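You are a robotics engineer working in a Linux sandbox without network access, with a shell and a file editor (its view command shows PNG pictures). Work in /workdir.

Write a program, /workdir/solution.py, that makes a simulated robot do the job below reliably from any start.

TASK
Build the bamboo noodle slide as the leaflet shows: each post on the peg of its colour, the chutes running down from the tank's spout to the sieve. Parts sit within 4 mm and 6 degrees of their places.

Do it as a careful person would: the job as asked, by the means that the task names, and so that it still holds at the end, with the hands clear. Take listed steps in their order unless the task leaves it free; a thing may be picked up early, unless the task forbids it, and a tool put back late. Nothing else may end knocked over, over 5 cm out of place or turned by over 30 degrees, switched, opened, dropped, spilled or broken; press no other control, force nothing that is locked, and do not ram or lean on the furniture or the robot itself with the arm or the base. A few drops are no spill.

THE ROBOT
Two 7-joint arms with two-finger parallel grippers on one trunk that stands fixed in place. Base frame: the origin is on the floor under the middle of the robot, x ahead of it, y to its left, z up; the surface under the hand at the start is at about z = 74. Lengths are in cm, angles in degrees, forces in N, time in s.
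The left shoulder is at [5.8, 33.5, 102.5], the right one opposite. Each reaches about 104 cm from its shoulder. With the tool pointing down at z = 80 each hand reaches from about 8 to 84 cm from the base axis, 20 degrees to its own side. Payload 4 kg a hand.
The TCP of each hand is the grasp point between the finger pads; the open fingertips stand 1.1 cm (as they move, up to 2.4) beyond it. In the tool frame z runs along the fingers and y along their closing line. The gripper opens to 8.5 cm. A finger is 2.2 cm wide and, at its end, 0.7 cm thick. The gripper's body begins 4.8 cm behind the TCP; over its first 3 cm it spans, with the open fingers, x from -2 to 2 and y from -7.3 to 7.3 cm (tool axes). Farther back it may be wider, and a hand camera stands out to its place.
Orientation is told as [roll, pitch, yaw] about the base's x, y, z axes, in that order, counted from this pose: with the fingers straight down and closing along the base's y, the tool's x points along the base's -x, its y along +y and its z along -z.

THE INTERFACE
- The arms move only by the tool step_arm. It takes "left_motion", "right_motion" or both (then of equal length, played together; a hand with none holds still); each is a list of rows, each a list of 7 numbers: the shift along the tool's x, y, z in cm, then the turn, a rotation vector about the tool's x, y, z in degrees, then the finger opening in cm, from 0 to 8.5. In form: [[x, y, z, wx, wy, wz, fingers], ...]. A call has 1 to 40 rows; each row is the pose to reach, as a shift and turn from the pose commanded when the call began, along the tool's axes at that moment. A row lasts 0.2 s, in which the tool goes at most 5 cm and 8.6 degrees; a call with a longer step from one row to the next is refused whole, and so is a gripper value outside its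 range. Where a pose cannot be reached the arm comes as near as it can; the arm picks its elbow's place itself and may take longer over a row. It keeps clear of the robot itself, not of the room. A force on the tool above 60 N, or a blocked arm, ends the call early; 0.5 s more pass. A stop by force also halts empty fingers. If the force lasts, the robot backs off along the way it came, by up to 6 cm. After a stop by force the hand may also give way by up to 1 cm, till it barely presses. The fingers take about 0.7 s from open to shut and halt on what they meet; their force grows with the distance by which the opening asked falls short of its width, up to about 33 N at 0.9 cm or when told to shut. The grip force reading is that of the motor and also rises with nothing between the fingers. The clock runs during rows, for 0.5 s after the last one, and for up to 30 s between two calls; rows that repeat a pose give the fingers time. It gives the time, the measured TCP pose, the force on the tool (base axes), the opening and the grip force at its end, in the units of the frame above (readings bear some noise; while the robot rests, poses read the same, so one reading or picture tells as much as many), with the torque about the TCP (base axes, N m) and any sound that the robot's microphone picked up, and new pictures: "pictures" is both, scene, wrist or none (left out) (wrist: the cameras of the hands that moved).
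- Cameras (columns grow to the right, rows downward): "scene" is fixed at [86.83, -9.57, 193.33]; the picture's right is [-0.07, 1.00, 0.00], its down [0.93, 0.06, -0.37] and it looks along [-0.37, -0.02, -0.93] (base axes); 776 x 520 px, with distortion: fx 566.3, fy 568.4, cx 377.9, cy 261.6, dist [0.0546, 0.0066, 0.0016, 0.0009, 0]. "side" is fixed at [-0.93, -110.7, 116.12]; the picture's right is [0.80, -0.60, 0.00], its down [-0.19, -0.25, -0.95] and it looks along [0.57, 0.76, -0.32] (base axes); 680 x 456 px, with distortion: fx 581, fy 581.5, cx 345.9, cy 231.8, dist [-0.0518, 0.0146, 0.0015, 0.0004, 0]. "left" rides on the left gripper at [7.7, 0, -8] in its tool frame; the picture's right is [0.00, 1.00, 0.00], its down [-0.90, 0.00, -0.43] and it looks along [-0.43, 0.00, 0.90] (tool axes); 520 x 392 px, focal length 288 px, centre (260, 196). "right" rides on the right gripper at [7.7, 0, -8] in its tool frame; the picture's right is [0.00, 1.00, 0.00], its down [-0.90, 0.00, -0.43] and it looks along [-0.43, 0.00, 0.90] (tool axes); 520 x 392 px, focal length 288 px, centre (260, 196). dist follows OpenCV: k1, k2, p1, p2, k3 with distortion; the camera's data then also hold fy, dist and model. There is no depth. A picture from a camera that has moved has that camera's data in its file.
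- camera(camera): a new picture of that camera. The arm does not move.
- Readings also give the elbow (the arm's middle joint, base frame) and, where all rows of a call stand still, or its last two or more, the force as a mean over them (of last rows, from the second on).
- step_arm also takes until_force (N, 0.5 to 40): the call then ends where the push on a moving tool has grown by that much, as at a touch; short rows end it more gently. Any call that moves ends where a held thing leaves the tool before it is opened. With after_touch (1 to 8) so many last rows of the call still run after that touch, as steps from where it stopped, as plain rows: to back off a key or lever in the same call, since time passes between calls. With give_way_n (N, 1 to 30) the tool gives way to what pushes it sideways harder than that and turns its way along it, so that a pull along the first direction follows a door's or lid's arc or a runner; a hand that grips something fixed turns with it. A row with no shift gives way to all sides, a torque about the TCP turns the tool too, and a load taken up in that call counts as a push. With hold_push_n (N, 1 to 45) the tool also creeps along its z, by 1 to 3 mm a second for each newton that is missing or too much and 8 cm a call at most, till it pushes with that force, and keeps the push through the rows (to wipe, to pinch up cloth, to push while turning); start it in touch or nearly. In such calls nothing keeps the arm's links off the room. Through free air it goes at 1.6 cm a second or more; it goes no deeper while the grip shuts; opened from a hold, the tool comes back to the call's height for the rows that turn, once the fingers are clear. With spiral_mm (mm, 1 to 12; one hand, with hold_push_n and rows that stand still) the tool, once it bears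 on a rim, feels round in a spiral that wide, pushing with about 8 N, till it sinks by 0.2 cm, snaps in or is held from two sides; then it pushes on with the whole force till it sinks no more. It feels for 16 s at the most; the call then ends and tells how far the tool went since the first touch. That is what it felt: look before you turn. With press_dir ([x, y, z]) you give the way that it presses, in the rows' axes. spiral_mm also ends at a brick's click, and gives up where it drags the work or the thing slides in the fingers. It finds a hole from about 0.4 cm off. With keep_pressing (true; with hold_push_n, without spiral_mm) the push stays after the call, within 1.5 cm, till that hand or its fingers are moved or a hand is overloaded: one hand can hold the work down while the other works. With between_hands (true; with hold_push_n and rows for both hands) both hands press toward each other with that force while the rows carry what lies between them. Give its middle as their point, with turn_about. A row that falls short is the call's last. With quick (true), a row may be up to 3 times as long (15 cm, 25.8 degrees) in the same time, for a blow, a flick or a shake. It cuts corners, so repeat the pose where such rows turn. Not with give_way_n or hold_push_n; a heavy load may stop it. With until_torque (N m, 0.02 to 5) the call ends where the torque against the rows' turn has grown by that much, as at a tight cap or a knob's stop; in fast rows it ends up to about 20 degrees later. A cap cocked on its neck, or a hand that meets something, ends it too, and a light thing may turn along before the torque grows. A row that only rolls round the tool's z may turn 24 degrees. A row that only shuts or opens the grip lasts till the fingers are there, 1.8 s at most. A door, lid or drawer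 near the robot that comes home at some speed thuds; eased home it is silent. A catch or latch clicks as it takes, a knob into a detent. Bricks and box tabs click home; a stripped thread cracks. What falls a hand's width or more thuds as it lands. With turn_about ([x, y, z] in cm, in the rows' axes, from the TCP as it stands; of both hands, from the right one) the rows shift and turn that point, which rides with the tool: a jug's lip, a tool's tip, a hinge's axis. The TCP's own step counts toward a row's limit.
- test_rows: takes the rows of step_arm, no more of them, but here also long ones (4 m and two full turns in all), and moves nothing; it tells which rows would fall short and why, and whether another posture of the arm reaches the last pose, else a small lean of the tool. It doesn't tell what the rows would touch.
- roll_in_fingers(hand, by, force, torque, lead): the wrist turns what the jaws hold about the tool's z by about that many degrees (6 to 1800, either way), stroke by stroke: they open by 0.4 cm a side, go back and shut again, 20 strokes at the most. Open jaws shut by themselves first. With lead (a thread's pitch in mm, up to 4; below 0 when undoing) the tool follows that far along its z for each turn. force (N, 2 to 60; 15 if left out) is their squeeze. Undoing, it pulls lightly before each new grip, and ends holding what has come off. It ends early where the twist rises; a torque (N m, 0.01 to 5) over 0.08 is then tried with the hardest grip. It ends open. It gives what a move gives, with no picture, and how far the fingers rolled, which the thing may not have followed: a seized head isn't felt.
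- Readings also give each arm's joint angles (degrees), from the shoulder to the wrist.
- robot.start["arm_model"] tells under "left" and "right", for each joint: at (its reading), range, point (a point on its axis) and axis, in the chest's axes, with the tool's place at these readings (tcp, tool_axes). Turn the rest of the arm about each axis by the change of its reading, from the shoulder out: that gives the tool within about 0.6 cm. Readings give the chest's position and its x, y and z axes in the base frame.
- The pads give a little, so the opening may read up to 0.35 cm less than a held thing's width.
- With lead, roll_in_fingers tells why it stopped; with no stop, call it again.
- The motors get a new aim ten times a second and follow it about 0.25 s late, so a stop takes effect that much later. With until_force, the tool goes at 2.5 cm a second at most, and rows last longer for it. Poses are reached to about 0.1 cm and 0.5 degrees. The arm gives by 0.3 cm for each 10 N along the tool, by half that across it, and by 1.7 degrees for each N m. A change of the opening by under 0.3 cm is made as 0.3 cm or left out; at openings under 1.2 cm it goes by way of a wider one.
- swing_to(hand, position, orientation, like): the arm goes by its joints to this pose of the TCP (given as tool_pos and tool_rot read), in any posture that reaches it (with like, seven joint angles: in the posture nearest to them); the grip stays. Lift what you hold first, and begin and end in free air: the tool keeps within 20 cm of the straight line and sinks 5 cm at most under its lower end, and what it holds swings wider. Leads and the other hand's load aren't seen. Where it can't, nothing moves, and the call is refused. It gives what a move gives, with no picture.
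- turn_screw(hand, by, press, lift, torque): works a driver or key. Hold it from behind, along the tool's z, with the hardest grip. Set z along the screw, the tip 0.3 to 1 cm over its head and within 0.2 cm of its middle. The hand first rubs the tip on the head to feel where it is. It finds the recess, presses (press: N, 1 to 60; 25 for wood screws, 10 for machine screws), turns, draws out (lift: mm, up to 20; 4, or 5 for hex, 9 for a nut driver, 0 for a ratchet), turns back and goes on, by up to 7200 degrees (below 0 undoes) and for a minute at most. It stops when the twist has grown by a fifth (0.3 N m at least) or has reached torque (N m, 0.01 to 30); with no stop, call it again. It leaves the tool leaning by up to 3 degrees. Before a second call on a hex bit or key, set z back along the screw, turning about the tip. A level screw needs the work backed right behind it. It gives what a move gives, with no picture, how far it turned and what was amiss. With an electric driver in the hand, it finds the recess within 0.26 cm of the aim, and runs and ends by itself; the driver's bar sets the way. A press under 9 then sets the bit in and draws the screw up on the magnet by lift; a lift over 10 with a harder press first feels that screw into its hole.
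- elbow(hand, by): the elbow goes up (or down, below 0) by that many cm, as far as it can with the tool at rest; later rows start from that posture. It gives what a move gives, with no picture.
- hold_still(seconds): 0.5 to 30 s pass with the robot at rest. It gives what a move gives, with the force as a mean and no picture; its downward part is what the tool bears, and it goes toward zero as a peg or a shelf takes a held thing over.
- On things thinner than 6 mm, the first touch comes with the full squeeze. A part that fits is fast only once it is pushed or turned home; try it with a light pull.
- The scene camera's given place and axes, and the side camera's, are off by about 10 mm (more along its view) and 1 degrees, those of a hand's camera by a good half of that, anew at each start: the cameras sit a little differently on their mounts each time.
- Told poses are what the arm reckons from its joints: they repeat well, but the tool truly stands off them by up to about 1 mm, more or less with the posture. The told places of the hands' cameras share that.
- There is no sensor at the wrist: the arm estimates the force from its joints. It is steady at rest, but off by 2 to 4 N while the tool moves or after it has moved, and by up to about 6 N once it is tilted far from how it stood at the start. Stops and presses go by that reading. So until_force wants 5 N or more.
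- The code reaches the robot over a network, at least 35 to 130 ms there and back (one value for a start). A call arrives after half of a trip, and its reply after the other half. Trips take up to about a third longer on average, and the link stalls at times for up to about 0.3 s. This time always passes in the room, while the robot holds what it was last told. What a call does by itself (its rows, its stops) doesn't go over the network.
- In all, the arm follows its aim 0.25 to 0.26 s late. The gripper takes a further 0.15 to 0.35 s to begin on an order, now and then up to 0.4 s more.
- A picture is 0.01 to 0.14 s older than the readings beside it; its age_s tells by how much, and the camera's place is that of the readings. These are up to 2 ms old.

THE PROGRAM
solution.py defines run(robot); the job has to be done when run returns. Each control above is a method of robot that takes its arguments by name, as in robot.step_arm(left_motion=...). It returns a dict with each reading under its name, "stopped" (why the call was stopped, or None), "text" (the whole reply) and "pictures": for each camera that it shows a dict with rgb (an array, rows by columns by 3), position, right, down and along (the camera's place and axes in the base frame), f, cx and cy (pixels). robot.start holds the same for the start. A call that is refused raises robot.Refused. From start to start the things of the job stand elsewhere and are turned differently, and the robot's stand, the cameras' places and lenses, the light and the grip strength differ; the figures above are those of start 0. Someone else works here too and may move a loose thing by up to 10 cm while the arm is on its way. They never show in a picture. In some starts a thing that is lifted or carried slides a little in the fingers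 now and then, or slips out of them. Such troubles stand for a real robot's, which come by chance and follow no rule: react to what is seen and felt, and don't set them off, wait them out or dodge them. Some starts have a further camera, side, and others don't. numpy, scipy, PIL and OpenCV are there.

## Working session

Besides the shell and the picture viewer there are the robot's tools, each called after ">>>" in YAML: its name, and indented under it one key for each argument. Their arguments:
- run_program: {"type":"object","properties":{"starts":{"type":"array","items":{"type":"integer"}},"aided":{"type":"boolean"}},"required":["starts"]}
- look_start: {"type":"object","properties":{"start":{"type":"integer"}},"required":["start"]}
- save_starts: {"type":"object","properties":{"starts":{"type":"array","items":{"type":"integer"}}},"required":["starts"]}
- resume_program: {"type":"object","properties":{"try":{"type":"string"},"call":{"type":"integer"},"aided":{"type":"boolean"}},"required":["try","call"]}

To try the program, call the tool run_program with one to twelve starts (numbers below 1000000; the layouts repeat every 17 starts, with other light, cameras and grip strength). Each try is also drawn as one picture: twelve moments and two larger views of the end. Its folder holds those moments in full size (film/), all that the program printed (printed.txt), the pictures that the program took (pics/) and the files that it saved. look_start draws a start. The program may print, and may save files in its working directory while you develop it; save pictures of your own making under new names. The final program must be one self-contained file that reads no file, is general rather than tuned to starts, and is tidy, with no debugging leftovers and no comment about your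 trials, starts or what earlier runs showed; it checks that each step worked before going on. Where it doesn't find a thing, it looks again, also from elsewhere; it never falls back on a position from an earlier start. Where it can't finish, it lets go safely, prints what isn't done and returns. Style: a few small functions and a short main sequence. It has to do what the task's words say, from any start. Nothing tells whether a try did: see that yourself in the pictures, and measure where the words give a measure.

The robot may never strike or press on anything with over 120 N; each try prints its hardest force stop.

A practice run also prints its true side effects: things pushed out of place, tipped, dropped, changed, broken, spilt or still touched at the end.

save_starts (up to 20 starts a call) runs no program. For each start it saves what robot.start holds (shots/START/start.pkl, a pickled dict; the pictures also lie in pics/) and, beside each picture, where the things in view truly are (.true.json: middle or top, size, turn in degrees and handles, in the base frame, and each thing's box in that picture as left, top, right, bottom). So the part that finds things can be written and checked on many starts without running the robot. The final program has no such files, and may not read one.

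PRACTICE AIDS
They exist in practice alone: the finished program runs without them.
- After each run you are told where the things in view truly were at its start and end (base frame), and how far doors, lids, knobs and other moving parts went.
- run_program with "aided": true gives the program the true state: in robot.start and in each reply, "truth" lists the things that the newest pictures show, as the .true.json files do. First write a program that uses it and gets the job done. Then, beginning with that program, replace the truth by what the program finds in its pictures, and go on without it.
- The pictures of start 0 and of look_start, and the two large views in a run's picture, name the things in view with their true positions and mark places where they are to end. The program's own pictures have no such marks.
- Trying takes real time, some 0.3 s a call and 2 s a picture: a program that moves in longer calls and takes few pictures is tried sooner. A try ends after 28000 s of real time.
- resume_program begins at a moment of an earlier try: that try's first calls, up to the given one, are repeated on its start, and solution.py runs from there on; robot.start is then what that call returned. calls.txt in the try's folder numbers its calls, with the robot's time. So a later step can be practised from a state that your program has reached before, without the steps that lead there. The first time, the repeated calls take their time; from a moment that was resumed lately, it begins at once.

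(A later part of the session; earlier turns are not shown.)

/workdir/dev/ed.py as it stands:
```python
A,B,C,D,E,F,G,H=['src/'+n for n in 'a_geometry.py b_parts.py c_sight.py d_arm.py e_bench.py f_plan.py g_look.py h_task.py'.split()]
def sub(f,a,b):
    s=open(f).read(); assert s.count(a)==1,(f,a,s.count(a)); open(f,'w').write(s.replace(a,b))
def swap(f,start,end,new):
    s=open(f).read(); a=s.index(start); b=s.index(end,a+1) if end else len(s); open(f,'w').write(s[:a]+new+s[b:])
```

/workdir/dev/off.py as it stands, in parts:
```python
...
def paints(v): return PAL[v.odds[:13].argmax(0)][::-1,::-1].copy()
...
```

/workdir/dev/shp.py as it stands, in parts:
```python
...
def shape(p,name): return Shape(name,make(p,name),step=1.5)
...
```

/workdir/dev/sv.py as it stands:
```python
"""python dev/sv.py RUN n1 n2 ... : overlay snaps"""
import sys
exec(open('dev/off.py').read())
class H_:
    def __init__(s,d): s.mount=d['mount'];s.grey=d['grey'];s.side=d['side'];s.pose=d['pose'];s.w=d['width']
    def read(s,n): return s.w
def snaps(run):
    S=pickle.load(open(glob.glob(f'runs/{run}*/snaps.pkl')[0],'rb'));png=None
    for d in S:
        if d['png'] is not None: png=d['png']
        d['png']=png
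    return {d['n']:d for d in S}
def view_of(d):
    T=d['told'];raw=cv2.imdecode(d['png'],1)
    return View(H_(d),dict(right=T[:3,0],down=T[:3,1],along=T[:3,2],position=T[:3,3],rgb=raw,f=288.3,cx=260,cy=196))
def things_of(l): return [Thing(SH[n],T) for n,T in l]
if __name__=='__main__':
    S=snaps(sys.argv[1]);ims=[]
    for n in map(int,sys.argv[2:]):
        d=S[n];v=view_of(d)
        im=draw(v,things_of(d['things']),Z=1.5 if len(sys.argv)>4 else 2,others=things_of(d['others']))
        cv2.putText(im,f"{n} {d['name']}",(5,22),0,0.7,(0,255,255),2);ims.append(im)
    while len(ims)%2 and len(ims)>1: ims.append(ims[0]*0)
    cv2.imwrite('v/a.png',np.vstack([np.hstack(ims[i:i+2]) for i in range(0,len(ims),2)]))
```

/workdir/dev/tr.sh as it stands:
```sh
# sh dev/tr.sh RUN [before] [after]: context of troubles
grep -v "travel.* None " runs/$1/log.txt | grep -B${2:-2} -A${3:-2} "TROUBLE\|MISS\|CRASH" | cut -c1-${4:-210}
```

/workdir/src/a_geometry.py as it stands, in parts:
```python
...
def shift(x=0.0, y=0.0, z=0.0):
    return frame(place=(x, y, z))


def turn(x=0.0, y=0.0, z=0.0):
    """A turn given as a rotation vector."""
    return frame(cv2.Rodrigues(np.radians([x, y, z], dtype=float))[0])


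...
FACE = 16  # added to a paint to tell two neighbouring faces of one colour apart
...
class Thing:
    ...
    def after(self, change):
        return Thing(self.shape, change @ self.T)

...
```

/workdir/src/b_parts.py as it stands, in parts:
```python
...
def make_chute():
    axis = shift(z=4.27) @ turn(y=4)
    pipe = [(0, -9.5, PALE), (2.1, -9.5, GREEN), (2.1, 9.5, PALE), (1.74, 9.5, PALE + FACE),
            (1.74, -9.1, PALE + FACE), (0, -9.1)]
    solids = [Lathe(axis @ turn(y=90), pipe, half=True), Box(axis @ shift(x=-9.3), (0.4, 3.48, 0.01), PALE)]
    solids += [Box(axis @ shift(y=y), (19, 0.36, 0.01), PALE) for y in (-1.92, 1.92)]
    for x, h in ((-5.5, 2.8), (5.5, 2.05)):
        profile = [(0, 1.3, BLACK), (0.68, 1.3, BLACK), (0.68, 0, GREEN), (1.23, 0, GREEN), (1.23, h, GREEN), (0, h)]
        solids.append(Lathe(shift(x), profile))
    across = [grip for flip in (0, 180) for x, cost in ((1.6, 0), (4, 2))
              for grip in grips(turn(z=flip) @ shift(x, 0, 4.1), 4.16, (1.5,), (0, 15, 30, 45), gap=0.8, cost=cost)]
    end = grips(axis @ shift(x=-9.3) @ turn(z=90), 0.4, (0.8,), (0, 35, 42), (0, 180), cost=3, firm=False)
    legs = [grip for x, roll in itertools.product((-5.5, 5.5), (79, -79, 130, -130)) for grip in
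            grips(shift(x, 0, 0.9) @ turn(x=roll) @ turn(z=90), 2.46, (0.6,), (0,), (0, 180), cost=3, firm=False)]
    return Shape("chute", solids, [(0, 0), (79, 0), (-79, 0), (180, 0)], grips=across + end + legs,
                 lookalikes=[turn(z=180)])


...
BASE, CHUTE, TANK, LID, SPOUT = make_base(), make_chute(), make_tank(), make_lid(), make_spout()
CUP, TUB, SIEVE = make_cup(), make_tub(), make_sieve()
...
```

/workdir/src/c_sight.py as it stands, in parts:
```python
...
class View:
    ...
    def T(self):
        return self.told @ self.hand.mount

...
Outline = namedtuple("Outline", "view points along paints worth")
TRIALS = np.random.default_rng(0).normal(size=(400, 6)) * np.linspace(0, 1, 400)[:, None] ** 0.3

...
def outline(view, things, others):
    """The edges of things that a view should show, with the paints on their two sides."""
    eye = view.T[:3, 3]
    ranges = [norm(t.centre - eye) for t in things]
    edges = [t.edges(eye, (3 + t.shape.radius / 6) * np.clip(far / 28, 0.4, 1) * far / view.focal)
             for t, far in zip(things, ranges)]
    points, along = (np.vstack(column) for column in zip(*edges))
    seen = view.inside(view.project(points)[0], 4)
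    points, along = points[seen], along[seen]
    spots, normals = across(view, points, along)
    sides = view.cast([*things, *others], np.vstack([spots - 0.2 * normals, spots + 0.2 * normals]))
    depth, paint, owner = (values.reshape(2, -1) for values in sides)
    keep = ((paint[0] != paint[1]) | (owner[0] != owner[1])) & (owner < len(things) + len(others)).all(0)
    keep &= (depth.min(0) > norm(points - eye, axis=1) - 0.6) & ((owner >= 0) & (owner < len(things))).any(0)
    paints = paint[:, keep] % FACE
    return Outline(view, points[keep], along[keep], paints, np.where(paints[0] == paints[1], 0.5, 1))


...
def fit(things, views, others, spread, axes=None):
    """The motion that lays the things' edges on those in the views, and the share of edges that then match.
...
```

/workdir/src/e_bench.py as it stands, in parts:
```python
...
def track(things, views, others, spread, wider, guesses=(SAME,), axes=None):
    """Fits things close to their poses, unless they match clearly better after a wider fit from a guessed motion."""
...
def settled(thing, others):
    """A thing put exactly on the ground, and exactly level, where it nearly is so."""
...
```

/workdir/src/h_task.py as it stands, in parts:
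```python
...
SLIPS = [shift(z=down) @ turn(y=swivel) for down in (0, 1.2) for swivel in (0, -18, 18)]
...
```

```bash
cd /workdir; sh dev/tr.sh 017_start9 2 2 190 | head -120
```

```text
[50 148s] plan 1 right 0.0 cup [43.47 -1.49 77.08] yaw -180.0 tilt 0.0 [ 43.47  -1.49  79.21   0.    -0.   180.04] [ 47.58 -20.17  80.01  -0.     0.   285.07] False
[52 152s] measure #5 0.02 [-0.41 -0.19  0.    0.   -0.    0.  ] cup [43.06 -1.68 77.08] yaw -180.0 tilt 0.0 
[52 152s] TROUBLE 1 things have moved
[58 167s] search 0.76 cup [38.1   6.53 77.07] yaw -179.9 tilt 0.4 true [38.1, 6.5, 77.1] -111.0 0
[58 167s] plan 1 left 0.3 cup [54.25 26.28 76.28] yaw 179.9 tilt 0.0 [ 54.24  26.28  78.41   0.    -0.   179.94] [ 47.58 -20.17  80.01  -0.     0.   105.07] False
--
[156 391s] support #39 0.43 [-0.01  0.03 -0.   -0.    0.    0.  ] red post [ 37.84 -22.08  78.1 ] yaw 135.1 tilt 0.0 true [37.9, -22.2, 78.1] -105.0 0
[158 398s] touch True 1.03 [ 0.5 -0.7  2. ] [-0.03 -0.    1.03  0.04 -0.08  0.13]
[158 398s] MISS (0, 0)
[161 403s] load #40 0.73 [ 0.01 -0.03 -0.04 -1.33  0.1  -0.27] 4.16 chute [ 44.73 -23.74  85.48] yaw 89.9 tilt 1.5 true [44.7, -24.2, 85.5] 90.0 3
[161 403s] site #41 0.44 [ 0.02 -0.01  0.   -0.   -0.    0.05] base [ 47.   -23.99  75.71] yaw -89.9 tilt 0.0 true [47.0, -24.0, 75.7] -90.0 0
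--
[161 403s] support #43 0.41 [ 0.01  0.01 -0.   -0.    0.    0.  ] red post [ 37.87 -22.08  78.1 ] yaw 135.1 tilt 0.0 true [37.9, -22.2, 78.1] -105.0 0
[163 408s] touch True 1.07 [ 0.3 -0.8 -0.2] [ 0.08  0.03  1.07  0.02  0.03 -0.15]
[163 408s] MISS (0, 0)
[166 413s] load #44 0.75 [ 0.   -0.03 -0.01 -0.53  0.19 -0.17] 4.16 chute [ 44.76 -23.67  85.44] yaw 90.2 tilt 0.6 true [44.7, -24.1, 85.4] 90.0 1
[166 413s] site #45 0.45 [ 0.01 -0.02  0.    0.   -0.    0.02] base [ 47.01 -24.01  75.71] yaw -89.9 tilt 0.0 true [47.0, -24.0, 75.7] -90.0 0
--
[166 413s] support #47 0.46 [-0.01  0.01 -0.   -0.    0.    0.  ] red post [ 37.88 -22.1   78.1 ] yaw 135.1 tilt 0.0 true [37.9, -22.2, 78.1] -105.0 0
[168 419s] touch True 1.08 [ 1.  -1.1  1.3] [-0.03 -0.02  1.08 -0.09  0.12  0.  ]
[168 419s] MISS (0.22, 0)
[171 424s] load #48 0.74 [ 0.   -0.01 -0.01 -0.71  0.02 -0.24] 4.16 chute [ 44.74 -23.72  85.48] yaw 90.2 tilt 0.4 true [44.8, -24.2, 85.4] 90.0 1
[171 424s] site #49 0.44 [-0.02 -0.01  0.    0.   -0.    0.02] base [ 46.99 -24.01  75.71] yaw -89.9 tilt 0.0 true [47.0, -24.0, 75.7] -90.0 0
--
[171 424s] support #51 0.43 [ 0.    0.01 -0.   -0.    0.   -0.  ] red post [ 37.86 -22.1   78.1 ] yaw 135.1 tilt 0.0 true [37.9, -22.2, 78.1] -105.0 0
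[173 430s] touch True 1.06 [ 1.1 -0.7  0.4] [ 0.06  0.03  1.06 -0.24  0.01 -0.11]
[173 430s] MISS (0.22, 180)
[176 433s] load #52 0.76 [ 0.01 -0.03 -0.02 -0.14 -0.05 -0.06] 4.16 chute [ 44.77 -23.56  85.48] yaw 90.2 tilt 0.7 true [44.8, -24.0, 85.4] 90.0 1
[176 433s] site #53 0.44 [ 0.02 -0.02  0.    0.   -0.    0.01] base [ 47.01 -24.03  75.71] yaw -89.8 tilt 0.0 true [47.0, -24.0, 75.7] -90.0 0
--
[176 433s] support #55 0.42 [ 0.  0. -0. -0.  0.  0.] red post [ 37.88 -22.11  78.1 ] yaw 135.2 tilt 0.0 true [37.9, -22.2, 78.1] -105.0 0
[178 439s] touch True 1.07 [-0.3 -1.   0.1] [ 0.05 -0.04  1.07 -0.32 -0.31  0.06]
[178 439s] MISS (0.22, 60)
[181 444s] load #56 0.75 [ 0.01  0.04 -0.02 -0.86 -0.22 -0.13] 4.16 chute [ 44.81 -23.67  85.46] yaw 90.2 tilt 1.0 true [44.9, -24.2, 85.4] 90.0 1
[181 444s] site #57 0.44 [-0.04  0.03  0.    0.   -0.    0.01] base [ 46.97 -24.01  75.71] yaw -89.8 tilt 0.0 true [47.0, -24.0, 75.7] -90.0 0
--
[181 444s] support #59 0.4 [ 0.  0. -0. -0.  0.  0.] red post [ 37.85 -22.08  78.1 ] yaw 135.2 tilt 0.0 true [37.9, -22.2, 78.1] -105.0 0
[183 450s] touch True 1.08 [1.4 0.5 0.5] [-0.05  0.01  1.08 -0.01 -0.02  0.03]
[183 450s] MISS (0.22, 240)
[186 454s] load #60 0.74 [ 0.   -0.04 -0.01 -0.23  0.05 -0.08] 4.16 chute [ 44.79 -23.63  85.46] yaw 90.3 tilt 0.2 true [44.8, -24.1, 85.4] 90.0 0
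[186 454s] site #61 0.44 [ 0.02  0.01  0.    0.   -0.    0.01] base [ 46.99 -24.    75.71] yaw -89.8 tilt 0.0 true [47.0, -24.0, 75.7] -90.0 0
--
[186 454s] support #63 0.41 [ 0.01  0.01 -0.   -0.   -0.    0.  ] red post [ 37.87 -22.07  78.1 ] yaw 135.2 tilt 0.0 true [37.9, -22.2, 78.1] -105.0 0
[188 460s] touch True 1.06 [ 1.5 -1.3  0.5] [ 0.05  0.01  1.06 -0.28 -0.15 -0.03]
[188 460s] MISS (0.22, 120)
[191 465s] load #64 0.74 [ 0.   -0.01 -0.01 -0.45 -0.19 -0.11] 4.12 chute [ 44.75 -23.62  85.54] yaw 90.2 tilt 0.5 true [44.8, -24.1, 85.4] 90.0 0
[191 465s] site #65 0.42 [-0.02 -0.01  0.    0.   -0.   -0.01] base [ 46.97 -24.01  75.71] yaw -89.8 tilt 0.0 true [47.0, -24.0, 75.7] -90.0 0
--
[191 465s] support #67 0.4 [-0.    0.01 -0.   -0.    0.    0.  ] red post [ 37.86 -22.07  78.1 ] yaw 135.2 tilt 0.0 true [37.9, -22.2, 78.1] -105.0 0
[193 471s] touch True 1.08 [ 0.3 -0.8  1.1] [-0.01 -0.01  1.08  0.09  0.02 -0.03]
[193 471s] MISS (0.22, 300)
[194 472s] TROUBLE 8 the chute does not go home
[197 486s] load #68 0.79 [ 0.    0.02 -0.    0.12  0.11 -0.08] 4.12 chute [ 39.94 -59.51  79.72] yaw -89.7 tilt 0.4 true [40.0, -59.1, 79.7] -90.0 0
[199 489s] down [ 0.01 -0.04  0.03 -0.37 -0.1  -0.3 ]
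--
[215 524s] plan 9 right 2.8 chute [ 52.65 -55.13  77.27] yaw 99.1 tilt 0.0 [ 52.39 -53.48  79.65  -0.    -0.    99.06] [ 46.31 -34.51  88.25  -0.    -0.   180.18] False
[217 531s] measure #75 0.61 [ 0.51  1.23 -0.    0.    0.   -5.69] chute [ 53.15 -53.9   77.27] yaw 93.4 tilt 0.0 true [53.2, -54.9, 77.2] 93.0 0
[217 531s] TROUBLE 9 things have moved
[217 531s] plan 9 right 7.1 chute [ 59.36 -53.99  77.27] yaw -81.0 tilt 0.0 [ 60.   -58.01  79.65  -0.    -0.   279.01] [ 43.91 -34.52  88.25  -0.    -0.   180.18] False
[219 537s] measure #76 0.64 [-0.02  0.09 -0.   -0.    0.    0.13] chute [ 59.34 -53.9   77.27] yaw -80.9 tilt 0.0 true [59.4, -54.1, 77.2] -81.0 0
--
[283 672s] grasp None 4.16 4.16 27.5 [-0.04 -0.01 -0.03  0.09  0.11 -0.19]
[285 677s] travel right [ 63.19 -26.12  95.48] stopped in row 13 (right hand): the held thing left the tool; the commanded pose is now the measured one [  5.43  19.74   2.91   0.37  -0.54 13
[285 677s] TROUBLE 14 the right hand was stopped on its way
[291 692s] search 0.48 chute [ 55.81 -45.05  77.67] yaw 113.9 tilt 3.9 true [55.8, -45.1, 77.7] 114.0 4
[291 692s] plan 14 right 0.3 chute [ 55.81 -45.05  77.69] yaw 113.9 tilt 3.9 [ 55.15 -43.68  80.17   3.85   0.31 113.9 ] [ 55.23 -26.11  92.05  -0.    -0.   270.07] False
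--
[305 728s] measure #105 0.67 [-0.01  0.04 -0.    0.    0.   -0.36] tank [42.2  13.92 78.8 ] yaw -90.1 tilt 0.0 true [42.3, 13.9, 78.8] -90.0 0
[307 733s] grasp None 5.8 5.78 27.7 [-0.04 -0.05 -0.14 -0.39 -0.1  -0.23]
[308 734s] TROUBLE 15 the tank did not lift
[316 760s] search 0.53 tank [41.92 14.32 78.84] yaw -91.9 tilt 0.2 true [41.9, 14.3, 78.8] -93.0 0
[316 760s] plan 15 right 0.0 tank [41.92 14.32 78.8 ] yaw -91.9 tilt 0.0 [ 41.94  15.13  81.76   0.     0.   283.15] [ 55.1  -11.76  97.56  -0.    -0.   285.86] False
--
[342 822s] STEP 17
[342 822s] plan 17 left 16.5 spout [ 30.21 -17.72  74.57] yaw -34.8 tilt 90.0 [ 29.18 -19.2   76.82  12.25  -8.65  55.24] [ 53.21 -19.18  95.15  18.18 -58.35  98.8 ] False
[343 826s] TROUBLE 17 there is no clear way
[343 826s] plan 17 left 17.0 spout [ 30.21 -17.72  74.57] yaw -34.8 tilt 90.0 [ 29.18 -19.2   76.82  12.25  -8.65  55.24] [ 53.21 -19.18  95.15  18.18 -58.35  98.8 ] False
[343 826s] TROUBLE 17 there is no clear way
[343 826s] plan 17 left 16.7 spout [ 30.21 -17.72  74.57] yaw -34.8 tilt 90.0 [ 29.18 -19.2   76.82  12.25  -8.65  55.24] [ 53.21 -19.18  95.15  18.18 -58.35  98.8 ] False
[343 826s] TROUBLE 17 there is no clear way
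[343 826s] plan 17 left 17.2 spout [ 30.21 -17.72  74.57] yaw -34.8 tilt 90.0 [ 29.18 -19.2   76.82  12.25  -8.65  55.24] [ 53.21 -19.18  95.15  18.18 -58.35  98.8 ] False
[343 826s] TROUBLE 17 there is no clear way
[343 826s] plan 17 left 18.8 spout [ 30.21 -17.72  74.57] yaw -34.8 tilt 90.0 [ 29.18 -19.2   76.82  12.25  -8.65  55.24] [ 53.21 -19.18  95.15  18.18 -58.35  98.8 ] False
[343 826s] TROUBLE 17 there is no clear way
[343 826s] plan 17 left 20.5 spout [ 30.21 -17.72  74.57] yaw -34.8 tilt 90.0 [ 29.18 -19.2   76.82  12.25  -8.65  55.24] [ 53.21 -19.18  95.15  18.18 -58.35  98.8 ] False
[343 826s] TROUBLE 17 there is no clear way
[343 826s] plan 17 left 16.6 spout [ 30.21 -17.72  74.57] yaw -34.8 tilt 90.0 [ 29.18 -19.2   76.82  12.25  -8.65  55.24] [ 53.21 -19.18  95.15  18.18 -58.35  98.8 ] False
[343 826s] TROUBLE 17 there is no clear way
[343 826s] plan 17 left 22.6 spout [ 30.21 -17.72  74.57] yaw -34.8 tilt 90.0 [ 29.18 -19.2   76.82  12.25  -8.65  55.24] [ 53.21 -19.18  95.15  18.18 -58.35  98.8 ] False
[343 826s] TROUBLE 17 there is no clear way
[343 826s] cpu 116.642208818
```

```bash
cd /workdir; grep -n "measure #3[3-6]\|load #3[3-6]\|plan 8" runs/017_start9/log.txt | cut -c1-200; grep -n "measure #3[3-6]\|load #3[3-9]\|plan 8" runs/017_start8/log.txt | cut -c1-200; python dev/sv.py 017_start9 35 36 40 75
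```

```text
144:[149 375s] plan 8 right 3.4 chute [ 45.92 -56.2   77.27] yaw 99.0 tilt 0.0 [ 45.66 -54.55  79.65  -0.     0.    99.03] [ 37.86 -25.96  84.45  -0.    -0.    90.3 ] False
146:[151 381s] measure #35 0.72 [ 0.03  0.03  0.    0.   -0.    0.11] chute [ 45.95 -56.17  77.27] yaw 99.1 tilt 0.0 true [46.0, -56.2, 77.2] 99.0 0
149:[156 391s] load #36 0.73 [ -0.24  -0.15   0.92  -5.25 -18.42  -1.06] 4.2 chute [ 45.84 -26.63  84.31] yaw 90.3 tilt 19.1 true [45.9, -27.1, 84.1] 90.0 19
216:[202 492s] plan 8 right 1.1 chute [ 39.91 -59.44  77.37] yaw -90.1 tilt 4.3 [ 40.09 -58.12  79.72  15.19   4.18  89.39] [ 37.88 -29.    84.42 -15.    -0.05 270.2 ] False
135:[138 359s] plan 8 right 0.8 chute [ 60.01 -64.26  77.27] yaw 88.5 tilt 0.0 [ 59.97 -65.79  79.65   0.     0.   268.53] [ 38.35 -29.79  84.45  -0.    -0.   271.59] False
137:[140 364s] measure #34 0.83 [-0.07  0.09  0.   -0.   -0.   -0.03] chute [ 59.93 -64.17  77.27] yaw 88.5 tilt 0.0 true [60.0, -64.2, 77.2] 89.0 0
140:[145 376s] load #35 0.69 [ 0.01 -0.13 -0.06 -0.54  0.07  0.07] 4.16 chute [ 46.39 -28.17  85.66] yaw 91.0 tilt 0.4 true [46.5, -28.2, 85.6] 91.0 1
148:[150 388s] load #39 0.69 [ 0.   -0.03 -0.03 -0.21  0.13 -0.1 ] 4.16 chute [ 46.35 -28.43  85.51] yaw 91.7 tilt 0.2 true [46.4, -28.5, 85.4] 92.0 0
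```

View /workdir/v/a.png

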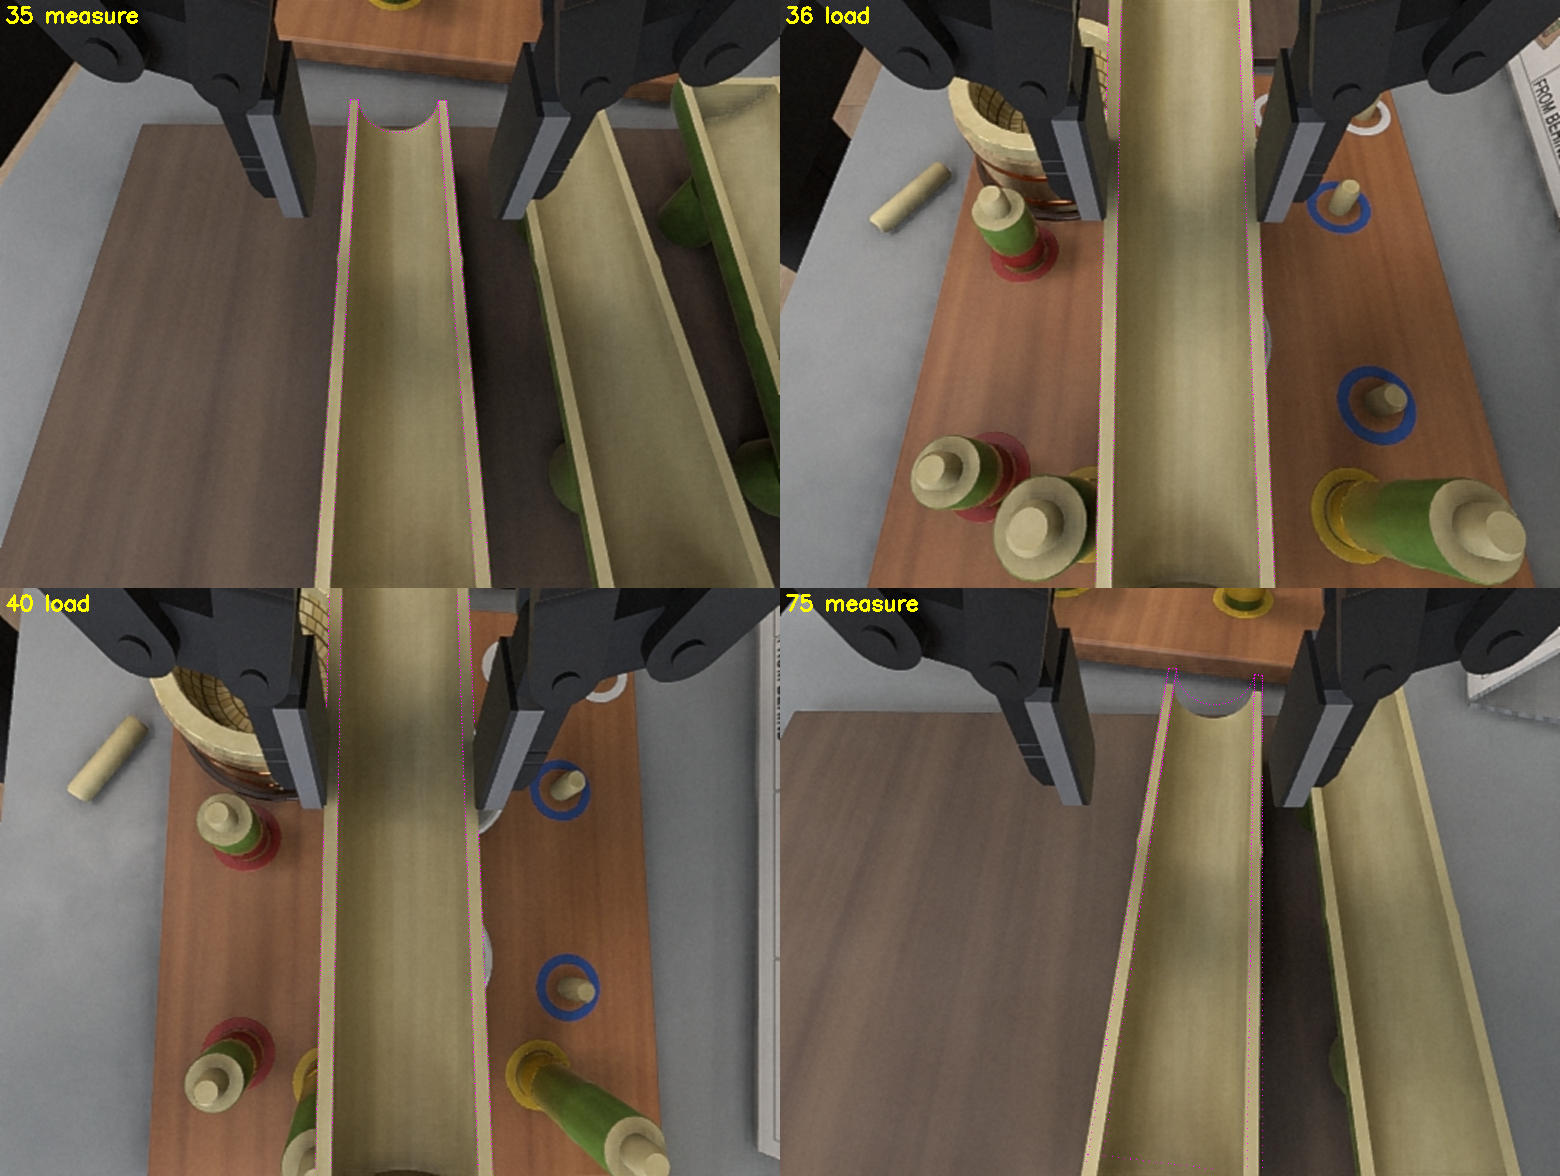

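```bash
cd /workdir; cat > /tmp/e4.py <<'EOF'
exec(open('dev/ed.py').read())
sub(B,'for x, cost in ((1.6, 0), (4, 2))','for x, cost in ((-1.6, 0), (-4, 1.5), (4, 3))')
sub(C,'''    paints = paint[:, keep] % FACE
    return Outline(view, points[keep], along[keep], paints, np.where(paints[0] == paints[1], 0.5, 1))
''','''    paints, normals = paint[:, keep] % FACE, normals[keep]
    alike = ((normals @ normals[::5].T) ** 16).sum(1) / (len(normals) / 5 + 1)
    worth = np.where(paints[0] == paints[1], 0.5, 1) * (0.3 / np.maximum(alike, 0.12)) ** BAL
    return Outline(view, points[keep], along[keep], paints, worth)
''')
sub(C,'TRIALS = np','BAL = 0.8\nTRIALS = np')
EOF
python /tmp/e4.py; cat > dev/t16.py <<'EOF'
"""re-run measure/load snaps from perturbed starts"""
exec(open('dev/sv.py').read().split("if __name__")[0])
from collections import defaultdict
BAL=float(sys.argv[1]);rng=np.random.default_rng(0);R=defaultdict(list)
for run in sys.argv[2:]:
    for n,d in snaps(run).items():
        if d['name'] not in('measure','load'): continue
        v=view_of(d);th=things_of(d['things'])[0];oth=things_of(d['others'])
        if th.shape in (TUB,SIEVE,CUP,LID) and rng.random()<.3: continue
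        if d['name']=='measure':
            ch,m0=fit([th],[v],oth,(0.2,0.2,0.05,1,1,1.5));ref=th.after(ch)
            if m0<.25: continue
            a=rng.uniform(0,6.3);dx=th.T[:3,0]*rng.choice([-1,1]) if th.shape is CHUTE else np.array([np.cos(a),np.sin(a),0])
            t=th.after(shift(*dx*rng.uniform(.3,1)))
            ch,m=track([t],[v],oth,(0.2,0.2,0.05,1,1,1.5),(0.7,0.7,0.2,4,4,6));e=settled(t.after(ch),oth).centre-th.centre
        else:
            P=d['pose'];roll=5 if th.shape is CHUTE else .4
            ch,m0=fit([th],[v],oth,(0.1,0.15,0.08,roll,1.2,0.6),P);ref=th.after(ch)
            t=th.after(P@shift(rng.uniform(-.4,.4),0,rng.uniform(-.7,0))@turn(y=rng.uniform(-12,12))@inv(P))
            ch,m=track([t],[v],oth,(0.1,0.15,0.08,roll,1.2,0.6),(0.6,0.15,0.6,4,8,2),[P@s@inv(P) for s in SLIPS],P);e=t.after(ch).T[:3,3]-th.T[:3,3]
            if th.shape is SPOUT: e=t.after(ch).centre-th.centre
        R[d['name'],th.shape.name.split()[-1]].append((m0,norm(ref.centre-th.centre),norm(e)))
for k,r in sorted(R.items()):
    r=np.array(r);print(BAL,k,len(r),'match min/med',r[:,0].min().round(2),np.median(r[:,0]).round(2),'drift',r[:,1].mean().round(3),'err med',np.median(r[:,2]).round(2),'bad',(r[:,2]>.2).sum(),np.sort(r[:,2])[-3:])
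EOF
export OMP_NUM_THREADS=1 OPENBLAS_NUM_THREADS=1; R="015_start1 015_start2 015_start5 017_start6 017_start7 017_start8"; python dev/t16.py 0 $R > /tmp/a.txt 2>&1 & python dev/t16.py 0.8 $R > /tmp/b.txt 2>&1; wait; paste -d'\n' /tmp/a.txt /tmp/b.txt
```

```text
0.0 ('load', 'chute') 18 match min/med 0.62 0.71 drift 0.014 err med 0.04 bad 3 [0.22 0.29 0.33]
0.8 ('load', 'chute') 18 match min/med 0.62 0.73 drift 0.012 err med 0.05 bad 4 [0.28 0.3  0.37]
0.0 ('load', 'cup') 10 match min/med 0.33 0.46 drift 0.005 err med 0.02 bad 0 [0.06 0.08 0.1 ]
0.8 ('load', 'cup') 10 match min/med 0.34 0.45 drift 0.013 err med 0.03 bad 0 [0.04 0.07 0.1 ]
0.0 ('load', 'lid') 4 match min/med 0.5 0.54 drift 0.026 err med 0.06 bad 0 [0.01 0.12 0.17]
0.8 ('load', 'lid') 4 match min/med 0.49 0.53 drift 0.028 err med 0.05 bad 0 [0.01 0.09 0.17]
0.0 ('load', 'post') 51 match min/med 0.24 0.37 drift 0.02 err med 0.04 bad 1 [0.17 0.19 0.77]
0.8 ('load', 'post') 51 match min/med 0.24 0.35 drift 0.027 err med 0.04 bad 5 [0.42 0.61 0.66]
0.0 ('load', 'sieve') 6 match min/med 0.63 0.68 drift 0.006 err med 0.02 bad 0 [0.02 0.03 0.04]
0.8 ('load', 'sieve') 6 match min/med 0.64 0.67 drift 0.007 err med 0.02 bad 0 [0.02 0.02 0.02]
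0.0 ('load', 'spout') 11 match min/med 0.41 0.54 drift 0.015 err med 0.15 bad 5 [0.42 0.52 0.58]
0.8 ('load', 'spout') 11 match min/med 0.42 0.54 drift 0.017 err med 0.18 bad 4 [0.46 0.5  0.56]
0.0 ('load', 'tank') 6 match min/med 0.52 0.59 drift 0.002 err med 0.0 bad 0 [0.   0.01 0.01]
0.8 ('load', 'tank') 6 match min/med 0.52 0.6 drift 0.003 err med 0.01 bad 0 [0.01 0.01 0.01]
0.0 ('load', 'tub') 5 match min/med 0.44 0.49 drift 0.013 err med 0.01 bad 0 [0.01 0.03 0.07]
0.8 ('load', 'tub') 5 match min/med 0.45 0.51 drift 0.018 err med 0.01 bad 0 [0.01 0.02 0.08]
0.0 ('measure', 'chute') 17 match min/med 0.63 0.69 drift 0.053 err med 0.41 bad 10 [0.98 1.   1.04]
0.8 ('measure', 'chute') 17 match min/med 0.63 0.71 drift 0.044 err med 0.01 bad 1 [0.08 0.19 0.35]
0.0 ('measure', 'cup') 8 match min/med 0.62 0.69 drift 0.017 err med 0.01 bad 0 [0.01 0.01 0.01]
0.8 ('measure', 'cup') 8 match min/med 0.62 0.69 drift 0.018 err med 0.0 bad 0 [0.01 0.01 0.01]
0.0 ('measure', 'lid') 6 match min/med 0.62 0.69 drift 0.033 err med 0.01 bad 0 [0.01 0.01 0.02]
0.8 ('measure', 'lid') 6 match min/med 0.61 0.69 drift 0.046 err med 0.01 bad 0 [0.01 0.02 0.02]
0.0 ('measure', 'post') 51 match min/med 0.35 0.48 drift 0.024 err med 0.02 bad 2 [0.09 0.2  0.27]
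0.8 ('measure', 'post') 51 match min/med 0.34 0.48 drift 0.038 err med 0.02 bad 1 [0.11 0.14 0.24]
0.0 ('measure', 'sieve') 6 match min/med 0.48 0.76 drift 0.038 err med 0.0 bad 0 [0.   0.   0.02]
0.8 ('measure', 'sieve') 6 match min/med 0.47 0.75 drift 0.042 err med 0.0 bad 0 [0.   0.01 0.02]
0.0 ('measure', 'spout') 12 match min/med 0.49 0.64 drift 0.019 err med 0.02 bad 0 [0.08 0.09 0.09]
0.8 ('measure', 'spout') 12 match min/med 0.53 0.58 drift 0.018 err med 0.01 bad 0 [0.04 0.04 0.09]
0.0 ('measure', 'tank') 6 match min/med 0.5 0.65 drift 0.034 err med 0.0 bad 0 [0.   0.   0.01]
0.8 ('measure', 'tank') 6 match min/med 0.51 0.65 drift 0.037 err med 0.0 bad 0 [0.01 0.01 0.01]
0.0 ('measure', 'tub') 4 match min/med 0.57 0.57 drift 0.026 err med 0.0 bad 0 [0. 0. 0.]
0.8 ('measure', 'tub') 4 match min/med 0.56 0.57 drift 0.03 err med 0.0 bad 0 [0.   0.01 0.01]
```

```bash
cd /workdir; sed -i "s/^        R\[d\['name'\]/        if d['name']=='load' and norm(e)>.2: print(run,n,th.shape.name,e@P[:3,:3],round(m0,2),round(m,2),round(angle(t.after(ch).T[:3,2],th.T[:3,2]),1))\n        R[d['name']/; s/if d\['name'\] not in('measure','load'): continue/if d['name'] not in os.environ.get('K','measure load'): continue/" dev/t16.py; export OMP_NUM_THREADS=1 OPENBLAS_NUM_THREADS=1 K=load; R="015_start1 015_start2 015_start5 017_start6 017_start7 017_start8"; python dev/t16.py 0 $R > /tmp/a.txt 2>&1 & python dev/t16.py 0.8 $R > /tmp/b.txt 2>&1; wait; grep -v "^0.* (" /tmp/a.txt; echo; grep -v "^0.* (" /tmp/b.txt
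```

```text
015_start1 55 white post [ 0.12 -0.   -0.31] 0.38 0.34 0.3
015_start2 63 spout [ 0.18  0.   -0.22] 0.54 0.54 0.0
015_start2 67 spout [ 0.13  0.01 -0.17] 0.59 0.57 0.9
015_start2 69 spout [ 0.19 -0.   -0.22] 0.48 0.51 1.2
017_start6 26 red post [ 0.33 -0.04  0.61] 0.53 0.68 9.3
017_start7 35 chute [-0.37 -0.01 -0.03] 0.69 0.69 0.1
017_start7 65 chute [ 0.38 -0.01  0.03] 0.63 0.63 0.1
017_start8 39 chute [-0.04  0.25 -0.09] 0.69 0.68 3.7
017_start8 88 spout [ 0.14  0.01 -0.16] 0.6 0.61 0.9

015_start1 47 blue post [ 0.05 -0.01 -0.23] 0.28 0.25 0.7
015_start1 55 white post [ 0.11  0.   -0.28] 0.37 0.34 0.3
015_start2 63 spout [ 0.21  0.   -0.26] 0.5 0.52 0.0
015_start2 65 spout [ 0.13 -0.01 -0.15] 0.46 0.47 0.8
015_start5 35 chute [ 0.19  0.25 -0.1 ] 0.81 0.79 3.6
015_start5 51 blue post [0.19 0.05 0.05] 0.51 0.52 1.0
017_start6 26 red post [ 0.33 -0.11  0.58] 0.52 0.65 9.1
017_start6 64 white post [ 1.9   0.19 -0.29] 0.4 0.35 6.3
017_start7 35 chute [-0.37 -0.01 -0.03] 0.69 0.69 0.1
017_start7 65 chute [ 0.38 -0.01  0.03] 0.63 0.63 0.2
017_start8 39 chute [-0.04  0.39 -0.18] 0.69 0.65 5.7
017_start8 45 chute [ 0.13  0.2  -0.08] 0.76 0.74 2.9
017_start8 60 white post [-0.65  0.06  0.11] 0.26 0.2 2.5
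```

```bash
cd /workdir; grep -A4 "load #26" runs/017_start6/log.txt | cut -c1-200; python dev/sv.py 017_start6 26 64; cp v/a.png v/b.png; python dev/sv.py 017_start8 60 39; python -c "
import cv2,numpy as np
a=np.vstack([cv2.imread('v/b.png'),cv2.imread('v/a.png')]);cv2.imwrite('v/a.png',cv2.resize(a,None,fx=.75,fy=.75,interpolation=cv2.INTER_AREA))"
```

```text
[133 343s] load #26 0.52 [ 0.15 -0.    0.05 -0.17 -0.81 -0.38] 2.35 red post [70.04 17.66 79.09] yaw -60.1 tilt 1.0 true [70.0, 17.8, 79.4] -139.0 1
[135 346s] down [ 0.03 -0.02 -0.26 -0.37 -0.34 -0.05]
[138 350s] plan 5 left 3.3 red post [70.09 17.87 76.5 ] yaw -60.1 tilt 0.0 [ 70.09  17.87  77.32  -0.    -0.   164.91] [ 37.6  -21.43  78.92  -0.    -0.    89.71] False
[139 355s] travel left [70.09 17.87 81.82] None [ 0.    0.06  0.08 -0.15 -0.17 -0.19] [ 27.8  63.6  41.5  51.3 -37.6  75.9  19.3]
[140 355s] measure #27 0.61 [-0.13  0.16 -0.    0.    0.   -0.01] red post [69.96 18.03 76.5 ] yaw -60.1 tilt 0.0 true [70.0, 18.1, 76.5] -139.0 0
```

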